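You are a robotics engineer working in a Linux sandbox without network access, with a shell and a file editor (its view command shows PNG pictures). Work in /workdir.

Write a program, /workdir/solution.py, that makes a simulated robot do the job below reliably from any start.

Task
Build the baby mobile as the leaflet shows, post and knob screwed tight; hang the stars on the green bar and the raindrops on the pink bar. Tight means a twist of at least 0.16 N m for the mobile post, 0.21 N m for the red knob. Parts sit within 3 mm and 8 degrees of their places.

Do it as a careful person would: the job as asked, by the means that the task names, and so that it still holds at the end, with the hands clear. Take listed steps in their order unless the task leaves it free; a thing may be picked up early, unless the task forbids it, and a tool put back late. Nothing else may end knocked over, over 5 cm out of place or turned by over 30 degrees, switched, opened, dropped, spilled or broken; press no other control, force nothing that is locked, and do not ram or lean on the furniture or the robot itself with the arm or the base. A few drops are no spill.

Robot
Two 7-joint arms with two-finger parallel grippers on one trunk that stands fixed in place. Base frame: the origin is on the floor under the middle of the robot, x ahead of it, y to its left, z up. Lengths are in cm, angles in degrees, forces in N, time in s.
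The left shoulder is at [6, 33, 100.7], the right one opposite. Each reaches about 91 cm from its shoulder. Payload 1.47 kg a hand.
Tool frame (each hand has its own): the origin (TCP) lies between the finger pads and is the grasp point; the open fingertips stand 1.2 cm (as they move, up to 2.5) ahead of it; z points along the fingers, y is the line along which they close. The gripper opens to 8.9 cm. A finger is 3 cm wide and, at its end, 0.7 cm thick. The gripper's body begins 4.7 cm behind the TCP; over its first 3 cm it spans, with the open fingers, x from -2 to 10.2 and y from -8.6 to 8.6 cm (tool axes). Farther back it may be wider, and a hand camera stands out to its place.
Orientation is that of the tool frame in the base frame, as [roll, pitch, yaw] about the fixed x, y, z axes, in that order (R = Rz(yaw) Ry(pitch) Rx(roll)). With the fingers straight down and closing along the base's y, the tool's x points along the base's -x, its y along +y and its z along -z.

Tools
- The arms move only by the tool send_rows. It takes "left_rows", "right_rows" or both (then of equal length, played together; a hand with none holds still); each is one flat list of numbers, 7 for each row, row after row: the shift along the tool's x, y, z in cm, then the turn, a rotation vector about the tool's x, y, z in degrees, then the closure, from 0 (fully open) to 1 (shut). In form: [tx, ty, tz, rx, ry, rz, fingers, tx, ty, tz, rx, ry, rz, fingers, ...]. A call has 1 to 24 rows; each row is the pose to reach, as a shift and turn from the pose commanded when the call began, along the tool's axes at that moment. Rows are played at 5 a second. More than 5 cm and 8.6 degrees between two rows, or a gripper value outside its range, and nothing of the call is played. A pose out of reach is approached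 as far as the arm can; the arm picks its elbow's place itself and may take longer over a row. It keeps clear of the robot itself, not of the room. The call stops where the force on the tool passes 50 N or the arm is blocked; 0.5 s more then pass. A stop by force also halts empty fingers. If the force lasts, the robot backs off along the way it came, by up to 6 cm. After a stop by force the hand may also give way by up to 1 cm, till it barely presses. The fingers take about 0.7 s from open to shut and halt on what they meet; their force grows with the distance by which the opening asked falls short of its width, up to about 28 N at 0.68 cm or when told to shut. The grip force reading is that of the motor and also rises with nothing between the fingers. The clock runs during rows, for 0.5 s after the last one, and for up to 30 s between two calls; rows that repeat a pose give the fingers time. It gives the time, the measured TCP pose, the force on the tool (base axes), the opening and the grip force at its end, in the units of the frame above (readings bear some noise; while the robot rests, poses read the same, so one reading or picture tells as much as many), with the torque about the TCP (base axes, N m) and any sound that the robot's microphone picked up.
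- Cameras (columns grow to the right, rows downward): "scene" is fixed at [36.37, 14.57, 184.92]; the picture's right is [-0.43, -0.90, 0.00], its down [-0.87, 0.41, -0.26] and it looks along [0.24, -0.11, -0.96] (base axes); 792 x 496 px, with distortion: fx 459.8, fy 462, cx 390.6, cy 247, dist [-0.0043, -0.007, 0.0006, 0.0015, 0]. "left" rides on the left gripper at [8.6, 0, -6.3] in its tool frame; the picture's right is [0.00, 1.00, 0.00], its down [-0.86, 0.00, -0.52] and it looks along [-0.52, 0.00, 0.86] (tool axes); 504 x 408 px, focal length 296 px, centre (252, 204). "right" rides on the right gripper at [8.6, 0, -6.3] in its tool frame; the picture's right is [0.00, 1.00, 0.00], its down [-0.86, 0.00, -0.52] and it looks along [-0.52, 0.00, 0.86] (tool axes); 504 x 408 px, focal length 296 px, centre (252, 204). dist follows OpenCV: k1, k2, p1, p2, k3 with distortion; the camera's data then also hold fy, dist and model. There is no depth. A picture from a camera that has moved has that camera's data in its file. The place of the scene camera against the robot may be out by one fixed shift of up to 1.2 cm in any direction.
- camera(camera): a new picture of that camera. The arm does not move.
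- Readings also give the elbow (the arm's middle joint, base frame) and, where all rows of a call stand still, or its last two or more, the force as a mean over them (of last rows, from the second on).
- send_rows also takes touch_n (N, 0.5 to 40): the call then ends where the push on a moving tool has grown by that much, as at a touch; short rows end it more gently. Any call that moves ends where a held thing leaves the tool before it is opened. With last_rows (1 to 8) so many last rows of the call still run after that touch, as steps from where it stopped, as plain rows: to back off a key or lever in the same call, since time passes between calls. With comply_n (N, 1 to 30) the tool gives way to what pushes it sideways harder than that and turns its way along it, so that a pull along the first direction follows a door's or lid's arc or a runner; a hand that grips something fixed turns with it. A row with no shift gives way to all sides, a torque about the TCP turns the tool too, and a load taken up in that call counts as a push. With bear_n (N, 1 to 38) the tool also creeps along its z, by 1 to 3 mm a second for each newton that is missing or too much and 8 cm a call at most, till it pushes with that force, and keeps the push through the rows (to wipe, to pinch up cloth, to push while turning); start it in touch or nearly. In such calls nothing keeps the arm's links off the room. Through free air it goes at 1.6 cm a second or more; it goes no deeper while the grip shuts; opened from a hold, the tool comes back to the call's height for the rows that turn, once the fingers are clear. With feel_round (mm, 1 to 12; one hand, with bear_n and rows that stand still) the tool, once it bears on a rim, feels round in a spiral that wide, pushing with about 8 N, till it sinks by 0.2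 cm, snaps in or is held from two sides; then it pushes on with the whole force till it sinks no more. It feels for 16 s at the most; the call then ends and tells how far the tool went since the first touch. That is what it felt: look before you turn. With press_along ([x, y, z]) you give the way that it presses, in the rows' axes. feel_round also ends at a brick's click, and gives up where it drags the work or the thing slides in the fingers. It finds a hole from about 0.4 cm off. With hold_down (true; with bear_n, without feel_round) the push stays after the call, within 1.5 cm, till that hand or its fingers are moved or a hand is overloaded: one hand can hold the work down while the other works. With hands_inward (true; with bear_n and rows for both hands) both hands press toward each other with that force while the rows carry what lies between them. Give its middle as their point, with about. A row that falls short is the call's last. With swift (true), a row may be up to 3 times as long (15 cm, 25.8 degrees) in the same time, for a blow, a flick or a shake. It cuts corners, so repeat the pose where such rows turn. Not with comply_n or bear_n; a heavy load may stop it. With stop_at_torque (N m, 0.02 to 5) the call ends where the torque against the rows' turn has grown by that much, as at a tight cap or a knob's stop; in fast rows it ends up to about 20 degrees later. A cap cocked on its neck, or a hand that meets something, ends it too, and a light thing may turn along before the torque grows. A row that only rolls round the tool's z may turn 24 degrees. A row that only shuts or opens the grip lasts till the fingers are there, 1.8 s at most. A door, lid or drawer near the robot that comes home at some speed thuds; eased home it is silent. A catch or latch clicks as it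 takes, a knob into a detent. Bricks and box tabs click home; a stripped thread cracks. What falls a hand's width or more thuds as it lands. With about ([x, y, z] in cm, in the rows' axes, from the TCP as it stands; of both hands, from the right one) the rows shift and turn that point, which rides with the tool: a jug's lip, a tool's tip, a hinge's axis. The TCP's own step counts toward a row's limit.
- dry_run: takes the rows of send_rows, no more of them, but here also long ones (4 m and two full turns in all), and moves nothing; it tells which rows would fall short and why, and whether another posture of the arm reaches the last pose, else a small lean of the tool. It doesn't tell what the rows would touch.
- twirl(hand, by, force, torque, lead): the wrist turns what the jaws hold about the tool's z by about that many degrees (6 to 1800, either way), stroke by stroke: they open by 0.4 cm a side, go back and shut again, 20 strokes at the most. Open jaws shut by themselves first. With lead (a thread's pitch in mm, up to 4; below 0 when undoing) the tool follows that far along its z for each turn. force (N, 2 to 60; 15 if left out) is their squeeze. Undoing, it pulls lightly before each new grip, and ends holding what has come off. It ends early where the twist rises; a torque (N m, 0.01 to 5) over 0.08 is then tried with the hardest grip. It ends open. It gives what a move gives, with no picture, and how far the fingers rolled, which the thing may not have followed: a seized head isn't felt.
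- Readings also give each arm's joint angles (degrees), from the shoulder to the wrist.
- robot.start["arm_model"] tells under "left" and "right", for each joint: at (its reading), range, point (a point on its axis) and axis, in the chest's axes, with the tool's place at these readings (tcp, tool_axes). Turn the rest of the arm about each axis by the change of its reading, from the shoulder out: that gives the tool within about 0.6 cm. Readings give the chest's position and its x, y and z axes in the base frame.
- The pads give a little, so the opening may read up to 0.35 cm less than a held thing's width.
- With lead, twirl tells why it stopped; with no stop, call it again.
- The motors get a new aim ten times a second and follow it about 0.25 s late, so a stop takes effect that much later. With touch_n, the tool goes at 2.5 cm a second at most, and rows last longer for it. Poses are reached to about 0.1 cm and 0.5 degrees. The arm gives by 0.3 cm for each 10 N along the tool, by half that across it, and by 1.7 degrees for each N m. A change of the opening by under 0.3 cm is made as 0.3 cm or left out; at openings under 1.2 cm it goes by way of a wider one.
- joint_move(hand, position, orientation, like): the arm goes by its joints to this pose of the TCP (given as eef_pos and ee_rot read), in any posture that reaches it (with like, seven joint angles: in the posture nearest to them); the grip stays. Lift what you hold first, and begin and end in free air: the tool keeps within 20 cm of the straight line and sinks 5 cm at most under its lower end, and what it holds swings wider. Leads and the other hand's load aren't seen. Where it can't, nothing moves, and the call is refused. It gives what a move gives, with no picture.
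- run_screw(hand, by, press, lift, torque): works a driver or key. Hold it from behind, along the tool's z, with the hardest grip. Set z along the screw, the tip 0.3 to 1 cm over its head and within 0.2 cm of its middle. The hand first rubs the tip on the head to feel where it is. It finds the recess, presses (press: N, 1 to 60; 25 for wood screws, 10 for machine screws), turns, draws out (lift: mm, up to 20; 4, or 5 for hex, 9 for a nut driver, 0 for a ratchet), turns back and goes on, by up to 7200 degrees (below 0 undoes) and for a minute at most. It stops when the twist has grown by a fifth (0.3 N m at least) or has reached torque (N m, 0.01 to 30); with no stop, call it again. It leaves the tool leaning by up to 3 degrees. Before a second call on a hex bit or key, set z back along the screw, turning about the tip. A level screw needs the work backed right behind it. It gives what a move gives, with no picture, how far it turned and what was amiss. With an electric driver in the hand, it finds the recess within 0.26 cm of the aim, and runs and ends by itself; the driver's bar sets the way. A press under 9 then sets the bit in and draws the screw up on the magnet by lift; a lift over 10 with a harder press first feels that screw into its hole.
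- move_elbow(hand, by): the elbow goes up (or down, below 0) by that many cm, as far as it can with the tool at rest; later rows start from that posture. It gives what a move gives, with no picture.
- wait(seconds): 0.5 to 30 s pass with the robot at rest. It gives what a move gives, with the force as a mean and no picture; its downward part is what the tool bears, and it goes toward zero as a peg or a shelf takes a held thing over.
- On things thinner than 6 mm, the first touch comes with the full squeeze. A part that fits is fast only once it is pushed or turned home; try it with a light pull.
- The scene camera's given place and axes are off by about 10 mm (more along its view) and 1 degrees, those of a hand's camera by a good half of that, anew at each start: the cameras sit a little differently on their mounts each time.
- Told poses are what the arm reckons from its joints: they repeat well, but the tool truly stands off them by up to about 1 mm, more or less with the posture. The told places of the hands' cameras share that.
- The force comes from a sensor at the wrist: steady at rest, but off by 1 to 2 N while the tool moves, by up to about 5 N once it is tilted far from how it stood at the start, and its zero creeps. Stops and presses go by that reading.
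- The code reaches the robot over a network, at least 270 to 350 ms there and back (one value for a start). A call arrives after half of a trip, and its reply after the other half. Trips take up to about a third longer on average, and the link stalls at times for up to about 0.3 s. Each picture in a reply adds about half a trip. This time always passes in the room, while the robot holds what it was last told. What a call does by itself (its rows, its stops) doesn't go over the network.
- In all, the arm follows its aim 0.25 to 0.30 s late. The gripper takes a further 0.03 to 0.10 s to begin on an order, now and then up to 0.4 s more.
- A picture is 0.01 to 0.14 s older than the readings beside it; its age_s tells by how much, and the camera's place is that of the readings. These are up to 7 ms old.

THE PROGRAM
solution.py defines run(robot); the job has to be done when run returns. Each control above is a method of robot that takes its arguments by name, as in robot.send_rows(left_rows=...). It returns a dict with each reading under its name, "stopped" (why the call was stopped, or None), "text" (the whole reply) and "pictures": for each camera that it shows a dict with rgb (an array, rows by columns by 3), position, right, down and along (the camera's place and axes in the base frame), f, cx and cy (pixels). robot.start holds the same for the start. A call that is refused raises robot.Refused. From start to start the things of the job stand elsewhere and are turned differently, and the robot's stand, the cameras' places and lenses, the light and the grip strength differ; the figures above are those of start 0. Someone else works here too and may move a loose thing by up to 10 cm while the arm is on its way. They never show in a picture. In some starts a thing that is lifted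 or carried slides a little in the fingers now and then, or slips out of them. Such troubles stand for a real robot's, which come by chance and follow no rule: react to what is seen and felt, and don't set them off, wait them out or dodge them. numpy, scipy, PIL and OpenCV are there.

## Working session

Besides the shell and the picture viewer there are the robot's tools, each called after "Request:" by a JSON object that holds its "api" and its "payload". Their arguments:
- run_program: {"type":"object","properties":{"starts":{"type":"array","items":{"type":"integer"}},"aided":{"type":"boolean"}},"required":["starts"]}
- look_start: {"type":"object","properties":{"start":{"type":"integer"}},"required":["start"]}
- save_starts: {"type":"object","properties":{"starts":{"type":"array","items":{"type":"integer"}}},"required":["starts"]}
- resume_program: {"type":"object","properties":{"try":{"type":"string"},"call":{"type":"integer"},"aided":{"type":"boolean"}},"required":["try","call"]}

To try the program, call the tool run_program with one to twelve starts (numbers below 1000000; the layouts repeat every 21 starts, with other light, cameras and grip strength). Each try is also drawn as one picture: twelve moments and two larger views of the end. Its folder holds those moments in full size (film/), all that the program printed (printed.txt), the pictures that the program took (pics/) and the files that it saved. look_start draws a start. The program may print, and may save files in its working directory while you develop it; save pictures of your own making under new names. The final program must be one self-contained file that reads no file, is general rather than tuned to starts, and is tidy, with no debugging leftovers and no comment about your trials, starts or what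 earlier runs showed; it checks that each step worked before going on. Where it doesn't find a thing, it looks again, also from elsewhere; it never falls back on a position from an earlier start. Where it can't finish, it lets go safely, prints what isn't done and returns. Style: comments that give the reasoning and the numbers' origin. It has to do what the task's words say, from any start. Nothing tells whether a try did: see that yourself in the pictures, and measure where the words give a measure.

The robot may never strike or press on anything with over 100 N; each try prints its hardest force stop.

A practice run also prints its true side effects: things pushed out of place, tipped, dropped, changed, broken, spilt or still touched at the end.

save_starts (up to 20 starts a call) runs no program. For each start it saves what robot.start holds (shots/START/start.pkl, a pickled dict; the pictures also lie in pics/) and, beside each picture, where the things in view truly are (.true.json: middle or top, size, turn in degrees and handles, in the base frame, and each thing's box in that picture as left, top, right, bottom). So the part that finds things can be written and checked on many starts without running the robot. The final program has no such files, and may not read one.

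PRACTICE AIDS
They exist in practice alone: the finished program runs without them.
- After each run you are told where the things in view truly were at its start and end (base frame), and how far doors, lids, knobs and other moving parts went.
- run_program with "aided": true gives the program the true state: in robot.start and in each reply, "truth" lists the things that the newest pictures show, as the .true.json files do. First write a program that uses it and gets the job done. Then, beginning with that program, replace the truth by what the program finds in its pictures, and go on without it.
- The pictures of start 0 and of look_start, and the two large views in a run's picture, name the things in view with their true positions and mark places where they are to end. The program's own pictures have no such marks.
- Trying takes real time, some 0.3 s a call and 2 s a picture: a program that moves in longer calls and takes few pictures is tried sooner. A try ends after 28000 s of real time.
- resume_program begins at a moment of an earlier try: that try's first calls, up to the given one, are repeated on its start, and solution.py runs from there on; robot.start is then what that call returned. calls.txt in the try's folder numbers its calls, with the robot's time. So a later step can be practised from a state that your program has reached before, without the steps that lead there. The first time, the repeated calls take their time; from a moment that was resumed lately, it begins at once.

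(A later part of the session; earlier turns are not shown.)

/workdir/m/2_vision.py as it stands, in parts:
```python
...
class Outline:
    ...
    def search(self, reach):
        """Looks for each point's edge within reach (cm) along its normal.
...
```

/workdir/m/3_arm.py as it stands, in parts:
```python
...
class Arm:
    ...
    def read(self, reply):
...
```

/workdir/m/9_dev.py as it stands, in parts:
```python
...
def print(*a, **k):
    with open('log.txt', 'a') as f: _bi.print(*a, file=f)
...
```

```bash
cd /workdir; cat > w/lw.py <<'E'
import re,sys,glob
for f in sorted(glob.glob('/workdir/runs/%s_start*/log.txt'%sys.argv[1])):
    L=open(f).read().split('\n')
    for i,l in enumerate(L):
        m=re.search(r'\[(\d+) .*\] lower (\w+) (.*)',l)
        if m and any(k in m[3] for k in sys.argv[2:]):
            hs=[]; j=i+1
            while j<len(L) and ('send' in L[j] or 'TEXT' in L[j]):
                h=re.search(r'h=(\S+)',L[j])
                if h: hs.append(('B' if 'bear_n' in L[j] else '')+h[1])
                j+=1
            e=[re.search(r'err (\[.*\])',x) for x in L[i-3:i] if 'in hand' in x or ' mobile ' in x]
            print(f.split('/')[3][9:],m[1],m[3].strip(),[re.sub(r'\s+',' ',x[1]) for x in e if x],' '.join(hs))
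E
python w/lw.py '02[37]' post knob
```

```text
46 257 post  0.90 ['[-0.06 -0.03 -0.03]', '[-0.04 0.01 -0.03]'] 1.28 1.29 1.29 0.43 B0.39
46 608 knob  0.80 ['[ 0.02 -0.01 -0.05]', '[-0.06 -0.15 -0.02]'] 1.03 0.66 B0.57
47 193 post  0.90 ['[-0.08 -0.05 0.09]', '[-0.07 -0.09 0.04]'] 1.35 1.34 1.30 0.59 B0.57
47 530 knob  0.80 ['[ 0.01 -0.11 -0.07]', '[-0.01 -0.19 0.05]'] 0.58 B0.54
48 157 post  0.90 ['[-0.04 -0.03 -0.01]', '[ 0.02 -0.12 -0.01]'] 1.34 0.46 B0.39
48 620 knob  0.80 ['[ 0.05 -0.02 -0. ]', '[ 0.01 -0.04 0.03]'] 1.00 0.59 B0.50
49 136 post  0.90 ['[-0. -0.04 0.03]', '[ 0.02 -0.06 -0.02]'] 1.34 1.33 1.32 1.31 1.33 1.35 0.50 B0.31
49 406 knob  0.80 ['[0. 0. 0.02]', '[-0.06 -0.08 0.01]'] 1.05 1.05 1.10 0.67 B0.59
50 305 post  0.90 ['[ 0.04 -0.06 0.02]', '[ 0.04 -0.06 -0. ]'] 1.33 1.33 0.46 B0.40
50 881 knob  0.80 ['[-0.04 -0.05 -0. ]', '[-0.09 -0.02 0.01]'] 0.62 B0.55
63 126 post  0.90 ['[ 0.02 0.05 -0. ]', '[0. 0.05 0. ]'] 1.32 1.30 1.31 0.45 B0.39
63 385 knob  0.80 ['[ 0.02 0.01 -0.04]', '[-0.06 0.05 0.04]'] 0.59 B0.52
65 264 post  0.90 ['[ 0.12 -0.12 -0.27]', '[ 0.16 -0.02 0. ]'] 1.08 1.06 1.08 1.07 1.10 1.10 0.26 B0.21
65 551 knob  0.80 ['[ 0.07 0.06 -0.01]', '[ 0.03 -0.04 0.03]'] 1.05 0.57 B0.54
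67 263 post  0.90 ['[-0.09 0.09 0.07]', '[-0.04 0.06 -0.06]'] 1.40 1.40 1.42 1.30 1.41 1.40 0.58 B0.43
67 525 knob  0.80 ['[-0.03 0.01 -0.05]', '[-0.08 -0.09 -0.05]'] 1.00 1.08 1.13 1.17 1.13 1.15 1.15 1.12 1.14 1.14 1.13 1.15 1.14 1.12 1.12 1.12 1.13 1.13 1.15 1.14 1.12 1.13 1.12 1.13 1.14
67 660 knob  0.80 ['[ 0.03 0.05 -0.01]', '[-0.05 -0.09 -0.03]'] 1.13 1.10 1.16 1.03 1.15 1.13 1.13 1.17 1.13 1.13 1.13 1.11 1.15 1.14 1.13 1.16 1.12 1.12 1.15 1.13 1.14 1.15 1.16 1.12 1.12
67 803 knob  0.80 ['[0. 0.04 0.01]', '[-0. -0.06 -0.03]'] 0.68 B0.58
73 154 post  0.90 ['[ 0.07 -0.04 0.03]', '[-0.01 0.09 -0. ]'] 0.47 B0.41
73 383 knob  0.80 ['[-0. 0.05 -0.02]', '[-0.05 -0.06 0.05]'] 0.58 B0.50
74 191 post  0.90 ['[ 0. -0.06 -0.02]', '[-0.02 0.02 -0.02]'] 0.45 B0.38
74 561 knob  0.80 ['[0.04 0.03 0.01]', '[ 0.03 -0.07 0.03]'] 0.63 B0.57
75 209 post  0.90 ['[-0.02 -0.02 0.21]', '[ 0.08 -0.01 0.19]'] 1.29 1.30 1.30 1.28 1.28 1.28 1.26 1.27 1.26 1.28 1.29 1.26 1.28 1.27 1.26 1.29 1.26 1.27 1.27 1.26 1.27 1.26 1.25 1.28 1.26
75 342 post  0.90 ['[-0.01 0.01 0.14]', '[ 0.05 -0.01 0.21]'] 1.27 1.26 1.27 0.46 B0.38
75 589 knob  0.80 ['[-0.02 -0.11 0. ]', '[-0.02 -0.01 0.24]'] 0.86 0.87 0.42 B0.36
77 242 post  0.90 ['[ 0. -0.04 0.02]', '[ 0.05 -0.06 -0.04]'] 0.48 B0.43
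77 515 knob  0.80 ['[ 0.06 0.05 -0.09]', '[-0.01 0. 0.05]'] 0.58 B0.49
81 152 post  0.90 ['[ 0.01 -0.13 0.04]', '[ 0.02 -0.11 0.05]'] 0.37 B0.34
81 467 knob  0.80 ['[-0.03 -0.03 0.02]', '[-0.1 -0.15 0.06]'] 0.59 B0.55
82 123 post  0.90 ['[-0.07 -0.18 -0.02]', '[ 0.02 -0.12 0. ]'] 0.38 B0.34
82 386 knob  0.80 ['[-0.06 -0.07 -0.05]', '[-0.03 -0.14 0.04]'] 0.61 B0.56
83 125 post  0.90 ['[ 0.02 -0.06 0.14]', '[ 0.01 -0.01 -0.02]'] 1.50 1.49 1.50 1.48 1.49 1.50 1.46 1.47 1.48 1.48 1.46 1.46 1.48 1.46 1.46 1.47 1.48 1.46 1.47 1.44 1.46 1.46 1.46 1.45 1.45
83 260 post  0.90 ['[-0.01 -0.08 0.65]', '[-0.01 -0.01 -0.02]'] 1.85 1.89 1.86 1.82 1.78 1.76 1.72 1.70 1.68 1.66 1.63 1.63 1.62 1.63 1.64 0.75 B0.67
83 586 knob  0.80 ['[-0.04 0.03 -0.05]', '[-0.15 -0.05 0.02]'] 0.68 B0.66
```

```bash
cd /workdir; python w/lw.py '027' bar drum; W=200 w/L 027_start81 270 345 | awk 'NR<14 || NR%3==0 || !/send/'
```

```text
63 269 drum ['[-0.03 0.06 0.05]', '[-0.03 0.05 0.05]'] -0.10
63 304 green bar ['[0.01 0.05 0.11]', '[-0.01 0.03 -0.05]'] 0.08
63 338 pink bar ['[0.02 0.12 0.1 ]', '[-0.06 -0.01 -0.02]'] 1.66 1.67 1.67 0.07
65 418 drum ['[ 0.07 -0.05 0.22]', '[ 0.07 0.08 -0.06]'] 0.75 0.25
65 455 green bar ['[ 0.03 -0.02 0.14]', '[ 0.04 -0. -0.09]'] 0.12
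65 486 pink bar ['[0.1 0.08 0.16]', '[ 0.07 -0.01 -0.02]'] 0.85 0.84 0.07
67 419 drum ['[ 0. 0.01 -0.02]', '[-0.03 -0.07 -0.02]'] -0.08
67 454 green bar ['[-0. -0.01 0.08]', '[-0.02 -0.09 -0.12]'] 1.55 0.13
67 489 pink bar ['[0. 0.01 0.12]', '[-0.04 -0.08 -0.09]'] 0.90 0.11
73 280 drum ['[-0.03 0.02 -0.06]', '[-0.05 -0.01 -0.02]'] -0.06
73 315 green bar ['[ 0.02 0.03 -0.01]', '[-0.02 -0.05 -0.08]'] 0.02
73 349 pink bar ['[-0.02 0.06 0.12]', '[-0.02 -0.02 -0.02]'] 0.02
74 369 drum ['[ 0.04 -0.05 0.04]', '[0.05 0.03 0.01]'] -0.08
74 430 green bar ['[0.09 0.05 0.35]', '[ 0.11 0.01 -0.06]'] 1.89 0.40 0.34 0.15
74 501 pink bar ['[-0.01 -0.04 0.11]', '[ 0.05 -0.04 -0.05]'] 0.67 0.10
75 485 drum ['[-0.15 0.08 0.25]', '[-0.07 0.03 0.15]'] 0.00
75 520 green bar ['[-0.12 0.01 0.13]', '[ 0.01 -0.03 0.17]'] -0.08
75 553 pink bar ['[-0.06 -0.01 0.17]', '[-0.04 0.02 0.19]'] 0.72 -0.05
77 375 drum ['[-0.05 0.07 0.03]', '[-0.03 0.13 -0.03]'] 4.35 1.19 0.66 0.29
77 444 green bar ['[-0.02 0.09 -0.01]', '[ 0.02 0.07 -0.09]'] 0.08
77 477 pink bar ['[0.04 0.08 0.06]', '[ 0.02 0.09 -0.08]'] 1.19 0.59 -0.15
81 282 drum ['[-0.02 -0. -0.01]', '[0.04 0.04 0.01]'] -0.06
81 318 green bar ['[-0.03 -0.06 0.09]', '[ 0.08 0. -0.03]'] 0.60 0.57 0.52 0.51 0.52 0.48 0.47 0.44 0.46
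81 374 green bar ['[-0.02 -0.04 0.02]', '[-0.1 -0.1 -0.04]'] 0.06
81 407 pink bar ['[ 0.05 -0.08 0.13]', '[-0.02 -0.09 -0.04]'] 0.85 0.05
82 251 drum ['[-0.06 0.03 -0.1 ]', '[-0.04 -0.04 -0.02]'] -0.08
82 286 green bar ['[-0.09 -0.04 0.01]', '[-0. -0.11 -0.08]'] 1.38 0.07
82 321 pink bar ['[-0.01 -0.04 0.06]', '[ 0.01 -0.17 -0.03]'] 0.83 0.81 0.04
83 480 drum ['[-0.06 0.01 0.04]', '[-0.12 0.03 -0.07]'] 0.01
83 516 green bar ['[-0.01 -0.02 0.07]', '[-0.05 0.02 -0.05]'] 0.06
83 550 pink bar ['[-0.04 0.04 0.07]', '[-0.06 0.07 -0.03]'] 0.77 -0.01
[271] grip left True 5.56/5.6 26.6 [68.06 32.7 76.84] [-179.5 0.4 -0.9] F [0.6 1.1 -0.2]
[276] drum 0.76 n 153 [-0.15 -0. 1.39] [179.7 -1.7 -0.1] held err [-0.14 0.01 -0.07] ty 36.0 tt 0
[276] in hand [0.04 -0. 1.31] [180. -0.1 0.] first [-0.12 0. 1.37] [179.5 -1.6 -0.] err [0.05 0. 0.01] ty 36.0 tt 0
[276] fetched left goal tool [59.93 2.93 96.31] [180. -0.1 -30.] in hand [0.04 -0. 1.31] [180. -0.1 0.]
[276] bring left 
[282] drum 0.74 n 146 [-0.13 -0. 1.38] [179.3 -1.6 -0.1] held err [-0.17 0.08 -0.08] ty 7.0 tt 1
[282] in hand [0.04 -0. 1.31] [180. -0.1 0.] first [-0.12 0. 1.37] [179.5 -1.6 -0.] err [-0.02 -0. -0.01] ty 7.0 tt 1
[282] mobile [59.94 2.94 74.06] [0. 0. -1.5] err [0.04 0.04 0.01] ty -13.0 tt 0
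[282] lower left drum 
[290] send {touch_n: 2.5} stopped in row 2 (left hand): the force on the too [59.93 2.95 96.22] [-179.9 -0.3 -31.6] F [0.5 0.3 0.4] T [-0.04 0.12 -0.01] h=-0.06
[294] misfit drum [-0.01 -0.02 -0.09] [0.9 0.9 -0.3] err [-0.06 0.04 0.06] ty 5.0 tt 0
[294] === STEP 6 stack green bar
[294] take left green bar 
[298] green bar 0.96 n 184 [51.62 25.44 74.84] [-0. -0.2 90.] err [0.02 0.04 0.03] ty 90.0 tt 0
[301] green bar 0.97 n 374 [51.63 25.43 74.88] [-0. -0.2 89.9] err [0.03 0.03 0.07] ty 90.0 tt 0
[307] grip left True 2.39/2.4 26.8 [51.64 31.2 76.9] [179.9 0.3 -90.4] F [0.2 0.8 -0.3]
[312] green bar 0.95 n 143 [5.82 -0.01 1.98] [179.9 -0.3 180.] held err [0.08 0.03 0.1] ty 90.0 tt 0
[312] in hand [5.78 0. 1.99] [180. -0.1 180.] first [5.84 -0. 1.89] [-179.9 -0.7 -180.] err [0.08 0.06 0.09] ty 90.0 tt 0
[312] fetched left goal tool [54.17 3.1 99.27] [180. 0.1 -1.5] in hand [5.78 0. 1.99] [180. -0.1 180.]
[312] bring left 
[318] green bar 0.95 n 142 [5.84 0. 1.92] [179.9 -0.3 -179.9] held err [0.03 -0.07 0.17] ty 179.0 tt 0
[318] in hand [5.78 0. 1.99] [180. -0.1 180.] first [5.84 -0. 1.89] [-179.9 -0.7 -180.] err [-0.03 -0.06 0.09] ty 179.0 tt 0
[318] mobile [59.98 2.9 74.02] [0. 0. -2.8] err [0.08 0. -0.03] ty -13.0 tt 0
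[318] lower left green bar 
[328] send {touch_n: 2.5} stopped in row 4 (left hand): the force on the too [54.22 3.14 99.76] [180. 0.2 -2.6] F [-1.3 1. -0.2] T [-0.1 0.03 -0.01] h=0.52
[334] send {touch_n: 2.5} stopped in row 4 (left hand): the force on the too [54.21 3.2 99.68] [179.7 -0.2 -3.] F [-0.5 0.7 0.4] T [-0.07 -0.02 -0.01] h=0.48
[340] send {touch_n: 2.5} stopped in row 4 (left hand): the force on the too [54.22 3.14 99.69] [-179.7 0.1 -2.9] F [-0.7 0.9 0.9] T [-0.11 -0.06 0.] h=0.46
[341] TROUBLE the green bar catches on the post < lower < stack
[342] === STEP 6 stack green bar
[342] move_aside green bar 
[342] set_down left 
[345] green bar 0.90 n 137 [5.84 0.01 2.29] [-179.9 2.3 180.] held err [0.09 -0.03 0.19] ty -150.0 tt 2
[345] in hand [5.78 0.01 2.39] [180. 2.8 180.] first [5.84 -0. 1.89] [-179.9 -0.7 -180.] err [0.04 -0.06 0.08] ty -150.0 tt 2
```

```bash
cd /workdir; W=200 w/L 027_start81 700 770; W=200 w/L 027_start81 835 875; echo; W=200 w/L 027_start77 780 835
```

```text
[703] star 0.86 n 161 [56.78 -13.65 74.75] [0. -0.2 9.8] err [-0.05 -0.05 -0.06] ty -80.0 tt 90
[709] grip right True 3.57/3.6 27.0 [56.73 -13.64 76.69] [179.8 -0.2 10.1] F [0.6 0.2 -0.1]
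[714] star 0.83 n 99 [-0.16 0.01 2.16] [-180. -0.7 0.4] held err [-0.25 -0.1 -0.23] ty -80.0 tt 90
[714] in hand [0.04 0. 1.94] [180. 0. 0.] first [-0.05 0.02 2.03] [-179.8 -0. 0.5] err [-0.06 -0.07 -0.03] ty -80.0 tt 90
[714] fetched right goal tool [63.97 -10. 97.25] [180. -90. 106.6] in hand [0.04 0. 1.94] [180. 0. 0.]
[714] bring right 
[721] star 0.86 n 101 [-0.12 0.01 2.14] [-179.7 -0.9 0.3] held err [-0. 0.12 -0.43] ty 17.0 tt 0
[721] in hand [0.04 0. 1.94] [180. 0. 0.] first [-0.05 0.02 2.03] [-179.8 -0. 0.5] err [0.05 -0.04 -0.27] ty 17.0 tt 0
[721] mobile [60.15 2.61 73.61] [0. 0. 106.2] err [-0.05 -0.09 -0.44] ty -77.0 tt 0
[727] mobile [60.15 2.62 73.6] [0. 0. 106.4] err [-0.05 -0.08 -0.45] ty -77.0 tt 0
[734] misfit star [-0.16 0.02 -0.35] [0.3 0.9 -1.6] err [0.14 -0.02 -0.18] ty 17.0 tt 2
[734] TROUBLE the star does not hang in its place < hang
[735] === STEP 10 hang 
[735] find star
[745] star 0.72 n 122 [63.27 -8.23 96.57] [117.1 -87.5 -10.5] err [-0.03 -0.01 0.31] ty 17.0 tt 2
[753] misfit star [0.11 0.12 -0.15] [-1.4 0.7 -0.1] err [0.14 -0.02 -0.18] ty 17.0 tt 2
[753] === STEP 11 hang 
[753] choose raindrop [58.29 -22.48 74.79] 0
[753] take right raindrop 
[756] raindrop 0.96 n 147 [61.38 -22.32 74.78] [0. -0.3 6.] err [-0.18 -0.13 -0.03] ty -84.0 tt 90
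[759] raindrop 0.97 n 290 [61.36 -22.32 74.74] [0.1 -0.5 6.1] err [-0.2 -0.14 -0.08] ty -84.0 tt 90
[765] grip right True 3.57/3.6 26.2 [61.94 -22.31 77.07] [-179.9 14.6 6.2] F [0.6 0.1 -0.5]
[770] raindrop 0.88 n 84 [-0.14 0.02 2.57] [-179.7 14.1 0.5] held err [-0.4 -0.18 -0.11] ty -84.0 tt 90
[770] in hand [0.03 0. 2.4] [180. 15.1 0.] first [0. 0.02 2.41] [179.9 14.8 0.6] err [-0.2 -0.17 -0.04] ty -84.0 tt 90
[770] fetched right goal tool [47.08 -1.23 97.4] [180. -74.9 16.4] in hand [0.03 0. 2.4] [180. 15.1 0.]
[770] bring right 
[836] raindrop 0.93 n 194 [5.28 -1.41 2.59] [-179.4 -0.1 -15.1] held err [-0.14 -0.05 -0.2] ty -86.0 tt 90
[836] in hand [5.31 -1.41 2.51] [180. 0. -15.] first [5.3 -1.4 2.54] [179.9 0.2 -14.9] err [-0.11 -0.05 -0.12] ty -86.0 tt 90
[836] fetched right goal tool [56.96 -11.06 91.83] [-90.2 -75. -13.7] in hand [5.31 -1.41 2.51] [180. 0. -15.]
[836] bring right 
[845] raindrop 0.79 n 159 [5.25 -1.42 2.66] [179.9 -0.5 -15.2] held err [-0.09 0.14 -0.26] ty -15.0 tt 1
[845] in hand [5.31 -1.41 2.51] [180. 0. -15.] first [5.3 -1.4 2.54] [179.9 0.2 -14.9] err [-0.11 0.02 -0.2] ty -15.0 tt 1
[845] mobile [60.17 2.4 73.72] [0. 0. -13.4] err [-0.03 0.1 -0.33] ty 162.0 tt 0
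[851] mobile [60.17 2.39 73.69] [0. 0. -13.5] err [-0.03 0.09 -0.36] ty 162.0 tt 0
[858] misfit raindrop [-0.16 0.03 -0.4] [-0.3 1.1 0.5] err [-0.07 -0.19 -0.2] ty -14.0 tt 0
[858] TROUBLE the raindrop does not hang in its place < hang
[859] === STEP 12 hang 
[859] find raindrop
[861] raindrop None
[869] raindrop 0.90 n 81 [57.47 -8.26 96.64] [-54. -87.5 128.5] err [-0.04 0.03 0.27] ty -14.0 tt 0
[869] choose raindrop [57.56 -8.37 93.67] 0
[869] slow choose_ornament 16
[869] take right raindrop 
[872] raindrop 0.61 n 97 [57.52 -8.89 96.55] [-60.9 -87.9 132.9] err [-0. -0.57 0.17] ty -14.0 tt 0
[875] raindrop 0.88 n 238 [57.55 -8.49 96.21] [-74. -89.3 149.3] err [-0.02 -0.11 -0.16] ty -14.0 tt 0

[781] raindrop 0.94 n 192 [62.55 -41.05 74.77] [-0.1 -0.1 19.4] err [-0.06 -0.04 -0.04] ty -71.0 tt 90
[784] raindrop 0.97 n 394 [62.54 -41.05 74.74] [-0.3 -0.3 19.4] err [-0.06 -0.04 -0.08] ty -71.0 tt 90
[790] grip right True 4.59/4.6 21.8 [57.38 -42.87 76.78] [179.8 -0.2 34.2] F [-0.5 0.9 3.2]
[795] raindrop 0.90 n 184 [5.31 1.39 2.06] [178.5 0.5 14.5] held err [0.01 -0.02 -0.13] ty -71.0 tt 90
[795] in hand [5.28 1.41 2.07] [-180. 0. 15.] first [5.31 1.39 2.03] [179.3 0.7 14.5] err [-0.01 -0.03 -0.11] ty -71.0 tt 90
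[795] fetched right goal tool [45.03 0.99 91.57] [90.1 -75. 86.5] in hand [5.28 1.41 2.07] [-180. 0. 15.]
[795] bring right 
[802] raindrop 0.84 n 170 [5.75 1.4 2.34] [177.8 -1.8 14.9] held err [-0.02 0.08 -0.16] ty -94.0 tt 2
[802] in hand [5.72 1.43 2.38] [178.6 -2.4 15.4] first [5.31 1.39 2.03] [179.3 0.7 14.5] err [-0.02 0.08 -0.19] ty -94.0 tt 2
[802] mobile [58.39 0.29 73.87] [0. 0. 86.7] err [-0.11 0.19 -0.18] ty -167.0 tt 0
[806] send {touch_n: 2} stopped in row 19 (right hand): the force on the t [43.92 0.94 90.99] [79.8 -74.4 98.2] F [0. 0.6 0.2] T [0.06 0.18 -0.15] h=0.64
[807] TROUBLE the raindrop met the end of its peg < hang
[808] === STEP 11 hang 
[808] choose raindrop [2.86 0.64 2.25] 0
[810] raindrop 0.85 n 171 [6.76 1.37 3.38] [175.6 -10.3 14.8] held err [-0. 0.09 -0.1] ty -95.0 tt 9
[810] in hand [6.72 1.39 3.41] [176.2 -10.9 15.3] first [5.31 1.39 2.03] [179.3 0.7 14.5] err [-0.01 0.08 -0.13] ty -95.0 tt 9
[810] fetched right goal tool [45.07 0.5 89.7] [53.8 -71.3 125.2] in hand [6.72 1.39 3.41] [176.2 -10.9 15.3]
[810] bring right 
[816] raindrop 0.88 n 175 [6.78 1.36 3.35] [175.9 -10. 14.6] held err [-0.03 0.08 -0.13] ty -93.0 tt 0
[816] in hand [6.74 1.38 3.38] [176.6 -10.6 15.2] first [5.31 1.39 2.03] [179.3 0.7 14.5] err [-0.02 0.07 -0.15] ty -93.0 tt 0
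[816] mobile [58.46 0.24 73.83] [0. 0. 86.6] err [0.06 0.14 -0.22] ty -167.0 tt 0
[822] mobile [58.32 0.26 73.82] [0. 0. 86.6] err [-0.08 0.16 -0.23] ty -167.0 tt 0
[829] misfit raindrop [-0.08 -0.01 0.12] [0.4 -0.4 -1.3] err [0.04 0.03 -0.08] ty -93.0 tt 1
[829] === STEP 12 hang 
[829] choose raindrop [78.89 -28.52 74.85] 90
[829] turn_mobile 90.00
```

```bash
cd /workdir; W=330 w/L 027_start63 556 575; W=330 w/L 027_start82 625 640;  W=330 w/L 027_start82 765 785; grep -h "TEXT" runs/027_*/log.txt | grep -v move_elbow | cut -c1-300 | head -20
```

```text
[556] grip right True 3.56/3.6 27.9 [61.23 -12.67 76.83] [179.7 -0.7 5.7] F [0.3 -0.6 2.2]
[561] star 0.86 n 88 [-0.18 0. 2.12] [-179.6 -0.5 -0.3] held err [-0.18 0. -0.05] ty -84.0 tt 90
[561] in hand [-0.05 0. 2.02] [180. -0.3 0.] first [-0.09 0.01 2.01] [-179.7 -0.2 -0.3] err [-0.05 0.03 0.04] ty -84.0 tt 90
[561] fetched right goal tool [49.59 11.82 97.24] [0. -89.7 136.7] in hand [-0.05 0. 2.02] [180. -0.3 0.]
[561] bring right 
[563] TEXT send_rows [right hand out of reach, approached as far as the arm can: row 17 (row 17: the arm would meet the other arm; short by 0.5 cm and 0.0 degrees)]
[563] TROUBLE the right arm did not arrive: out of reach < play < travel < go < bring < hang
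[564] === STEP 9 hang 
[564] choose star [-2.41 -0. 2.01] 30
[566] star 0.81 n 87 [-0.19 0.01 2.14] [-179.6 -0.7 -0.2] held err [0.07 -0.08 -0.19] ty -127.0 tt 13
[566] in hand [-0.05 0. 2.02] [180. -0.3 0.] first [-0.09 0.01 2.01] [-179.7 -0.2 -0.3] err [0.04 -0.01 -0.04] ty -127.0 tt 13
[566] fetched right goal tool [49.59 11.82 97.24] [0. -89.7 136.7] in hand [-0.05 0. 2.02] [180. -0.3 0.]
[566] bring right 
[572] star 0.83 n 90 [-0.17 0. 2.13] [-179.6 -0.5 -0.2] held err [0.11 -0.05 -0.15] ty -133.0 tt 0
[572] in hand [-0.05 0. 2.02] [180. -0.3 0.] first [-0.09 0.01 2.01] [-179.7 -0.2 -0.3] err [0.05 0.03 -0.03] ty -133.0 tt 0
[572] mobile [59.23 2.7 73.99] [0. 0. 136.9] err [-0.07 -0. -0.06] ty 166.0 tt 0
[625] mobile [60.86 4.45 74.06] [0. 0. -70.5] err [-0.14 -0.05 0.01] ty 138.0 tt 0
[625] take right star 
[630] star 0.86 n 152 [73.97 -22.95 74.79] [0. -0.1 -8.1] err [0.03 0.08 -0.02] ty -98.0 tt 90
[633] star 0.91 n 319 [73.95 -22.96 74.81] [0. -0.3 -8.1] err [0.02 0.07 -0.] ty -98.0 tt 90
[638] grip right False 0.00/3.6 22.6 [73.93 -22.97 76.77] [179.9 -0.4 -8.1] F [0.2 -0.1 0.]
[638] TROUBLE the fingers did not get the star < take < fetch < hang
[640] === STEP 10 hang 
[640] find star
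[766] grip right True 4.61/4.6 27.7 [68.07 -12.8 76.79] [180. -0.4 23.4] F [0.1 0.1 -0.1]
[771] raindrop 0.90 n 177 [5.3 1.34 2.] [178.6 0.4 14.3] held err [-0.11 0.01 0.02] ty -81.0 tt 90
[771] in hand [5.26 1.41 2.05] [180. -0.2 15.] first [5.3 1.34 1.98] [179.1 0.5 14.1] err [-0.12 -0.03 0.01] ty -81.0 tt 90
[771] fetched right goal tool [50.54 12.73 91.86] [89.3 -75. 52.6] in hand [5.26 1.41 2.05] [180. -0.2 15.]
[771] bring right 
[773] TEXT send_rows [right hand out of reach, approached as far as the arm can: row 12 (row 12: the arm would meet the other arm; short by 2.2 cm and 3.0 degrees)]
[773] send {} it fell short [34.92 22.6 107.73] [134.9 -51. 32.2] F [-0.4 -0.4 -0.6] T [0. -0.07 0.08] h=15.06
[773] TROUBLE the right arm did not arrive: it fell short < play < travel < go < bring < hang
[774] === STEP 12 hang 
[774] choose raindrop [2.39 0.64 2.04] 0
[776] raindrop 0.83 n 160 [5.29 1.34 2.02] [178.7 0.2 14.2] held err [0. -0.06 -0.11] ty -103.0 tt 30
[776] in hand [5.26 1.41 2.05] [180. -0.2 15.] first [5.3 1.34 1.98] [179.1 0.5 14.1] err [0. -0.09 -0.11] ty -103.0 tt 30
[776] fetched right goal tool [50.54 12.73 91.75] [89.3 -75. 52.6] in hand [5.26 1.41 2.05] [180. -0.2 15.]
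[776] bring right 
[782] raindrop 0.83 n 157 [5.29 1.34 2.01] [178.8 0.3 14.2] held err [0.02 -0.01 -0.06] ty -129.0 tt 1
[782] in hand [5.26 1.41 2.05] [180. -0.2 15.] first [5.3 1.34 1.98] [179.1 0.5 14.1] err [0. -0.05 -0.07] ty -129.0 tt 1
[782] mobile [60.93 4.61 73.96] [0. 0. 51.9] err [0.03 0.11 -0.09] ty -100.0 tt 0
[563 942s]    TEXT send_rows ['right hand out of reach, approached as far as the arm can: row 17 (row 17: the arm would meet the other arm; short by 0.5 cm and 0.0 degrees)']
[773 1405s]    TEXT send_rows ['right hand out of reach, approached as far as the arm can: row 12 (row 12: the arm would meet the other arm; short by 2.2 cm and 3.0 degrees)']
```

```bash
cd /workdir; W=200 w/L 027_start65 49 260 | grep -v "in hand\|held err\|TEXT" | awk '!/ n [0-9]+ / || /foot/'; cat w/exp.py
```

```text
[52] foot 0.97 n 601 [67.93 -6.71 74.01] [-0.1 0.4 2.5] err [0.04 -0.01 -0.04] ty -178.0 tt 0
[52] === STEP 1 find_rest 
[52] === STEP 2 place_foot 
[52] clear_away green bar 
[52] move_aside green bar 
[52] take left green bar 
[68] grip left True 2.40/2.4 27.9 [63.91 33.06 76.98] [179.8 -0.1 -85.8] F [-0.1 -0.2 -0.1]
[71] set_down left 
[76] send {touch_n: 3.0} stopped in row 12 (left hand): the force on the to [64.61 48.34 76.95] [179.8 -0.2 30.2] F [-0.3 -0.2 -0.3] T [0.04 -0.05 -0.01] h=-22.34
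[80] clear_away pink bar 
[80] move_aside pink bar 
[80] take right pink bar 
[96] grip right True 2.40/2.4 27.6 [70.17 11.34 77.2] [-179.9 -44.7 89.9] F [-0.3 -0.9 0.]
[99] set_down right 
[104] send {touch_n: 3.0} stopped in row 12 (right hand): the force on the t [82.78 -3.28 77.19] [-179.9 -44.6 59.8] F [-0.2 -0.5 0.6] T [-0.02 -0.12 -0.01] h=-22.39
[108] clear_away post 
[108] move_aside post 
[108] take left post 
[124] grip left True 2.43/2.5 28.2 [59.67 6.41 76.83] [-179.9 2.1 47.8] F [0.2 0. -0.1]
[127] set_down left 
[134] send {touch_n: 3.0} stopped in row 12 (left hand): the force on the to [61.8 56.18 83.65] [176.4 -87.5 -56.3] F [0.1 -0.9 -0.1] T [-0.16 -0.02 0.07] h=-2.37
[138] clear_away knob 
[138] move_aside knob 
[138] take left knob 
[152] grip left True 3.20/3.2 27.8 [74.62 30.93 77.12] [180. -15.1 24.5] F [0.1 -0.4 0.]
[155] set_down left 
[160] send {touch_n: 3.0} stopped in row 12 (left hand): the force on the to [77.16 47.27 77.14] [-179.8 -15.1 29.9] F [0.4 -0.5 0.3] T [0.09 0.04 0.] h=-24.01
[164] slide_foot 
[164] take left foot 
[169] foot 0.97 n 201 [67.98 -6.79 74.01] [0. -0.1 3.4] err [0.08 -0.09 -0.04] ty -178.0 tt 0
[172] foot 0.94 n 150 [66.15 -1.75 74.] [-0.1 -0. -0.4] err [0.05 -0.05 -0.05] ty -179.0 tt 0
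[175] foot 0.96 n 333 [66.14 -1.75 74.02] [-0.1 0. -0.6] err [0.04 -0.05 -0.03] ty -179.0 tt 0
[181] grip left True 0.77/0.8 28.3 [65.85 -1.27 79.4] [-180. -15. -60.6] F [0. -0.6 -0.3]
[188] foot 0.94 n 181 [66.13 -1.73 74.02] [0. 0. -0.2] err [0.03 -0.03 -0.03] ty -179.0 tt 0
[188] slide_foot 
[188] take left foot 
[191] foot 0.95 n 202 [66.15 -1.8 74.02] [0.1 0.3 0.3] err [0.06 -0.11 -0.03] ty -179.0 tt 0
[194] foot 0.97 n 409 [66.13 -1.79 74.01] [0. 0.3 -0.1] err [0.04 -0.09 -0.04] ty -179.0 tt 0
[200] grip left True 0.72/0.8 28.1 [66.02 -1.74 79.08] [179.9 0. -15.1] F [-2.4 1.4 0.3]
[210] foot 0.94 n 197 [67.01 31.97 74.02] [0.1 0.1 0.8] err [0.11 -0.03 -0.03] ty -179.0 tt 0
[210] === STEP 3 make_room 
[210] clear_away pink bar 
[210] move_aside pink bar 
[210] take right pink bar 
[224] grip right True 2.40/2.4 27.8 [82.76 -3.36 77.33] [-179.8 -45. 59.6] F [-0.6 -0.6 -0.2]
[227] set_down right 
[233] send {touch_n: 3.0} stopped in row 11 (right hand): the force on the t [59.15 9.89 77.35] [-179.8 -45.1 -30.] F [-0.5 0.5 1.] T [0.03 0.03 -0.06] h=-22.31
[237] === STEP 4 screw post 0.16
[237] start_thread post
[237] take left post 
[253] grip left True 2.48/2.5 27.9 [62.53 54.73 92.56] [-179.9 -0.6 35.1] F [0.2 -0.6 0.]
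[258] bring left 
part=job.pink; seat=PLACES[PINK][0]; entry=(MEETS[PINK]+1.5)*Z
job.locate_both(part)
arm,goal=job.fetch(part,Errand([job.builder],[Goal(seat@s,entry,0) for s in turns(Z,(0,180))],False))
seat=goal.seat
for trial in range(7):
    job.bring(arm,goal); n=_S['n']
    try: job.lower(arm,part,seat); ok=True
    except Trouble as e: ok=e
    print('TRIAL',trial,ok,_S['n']-n)
    arm.line(job.over_seat(part,seat,3.5),0.5)
```

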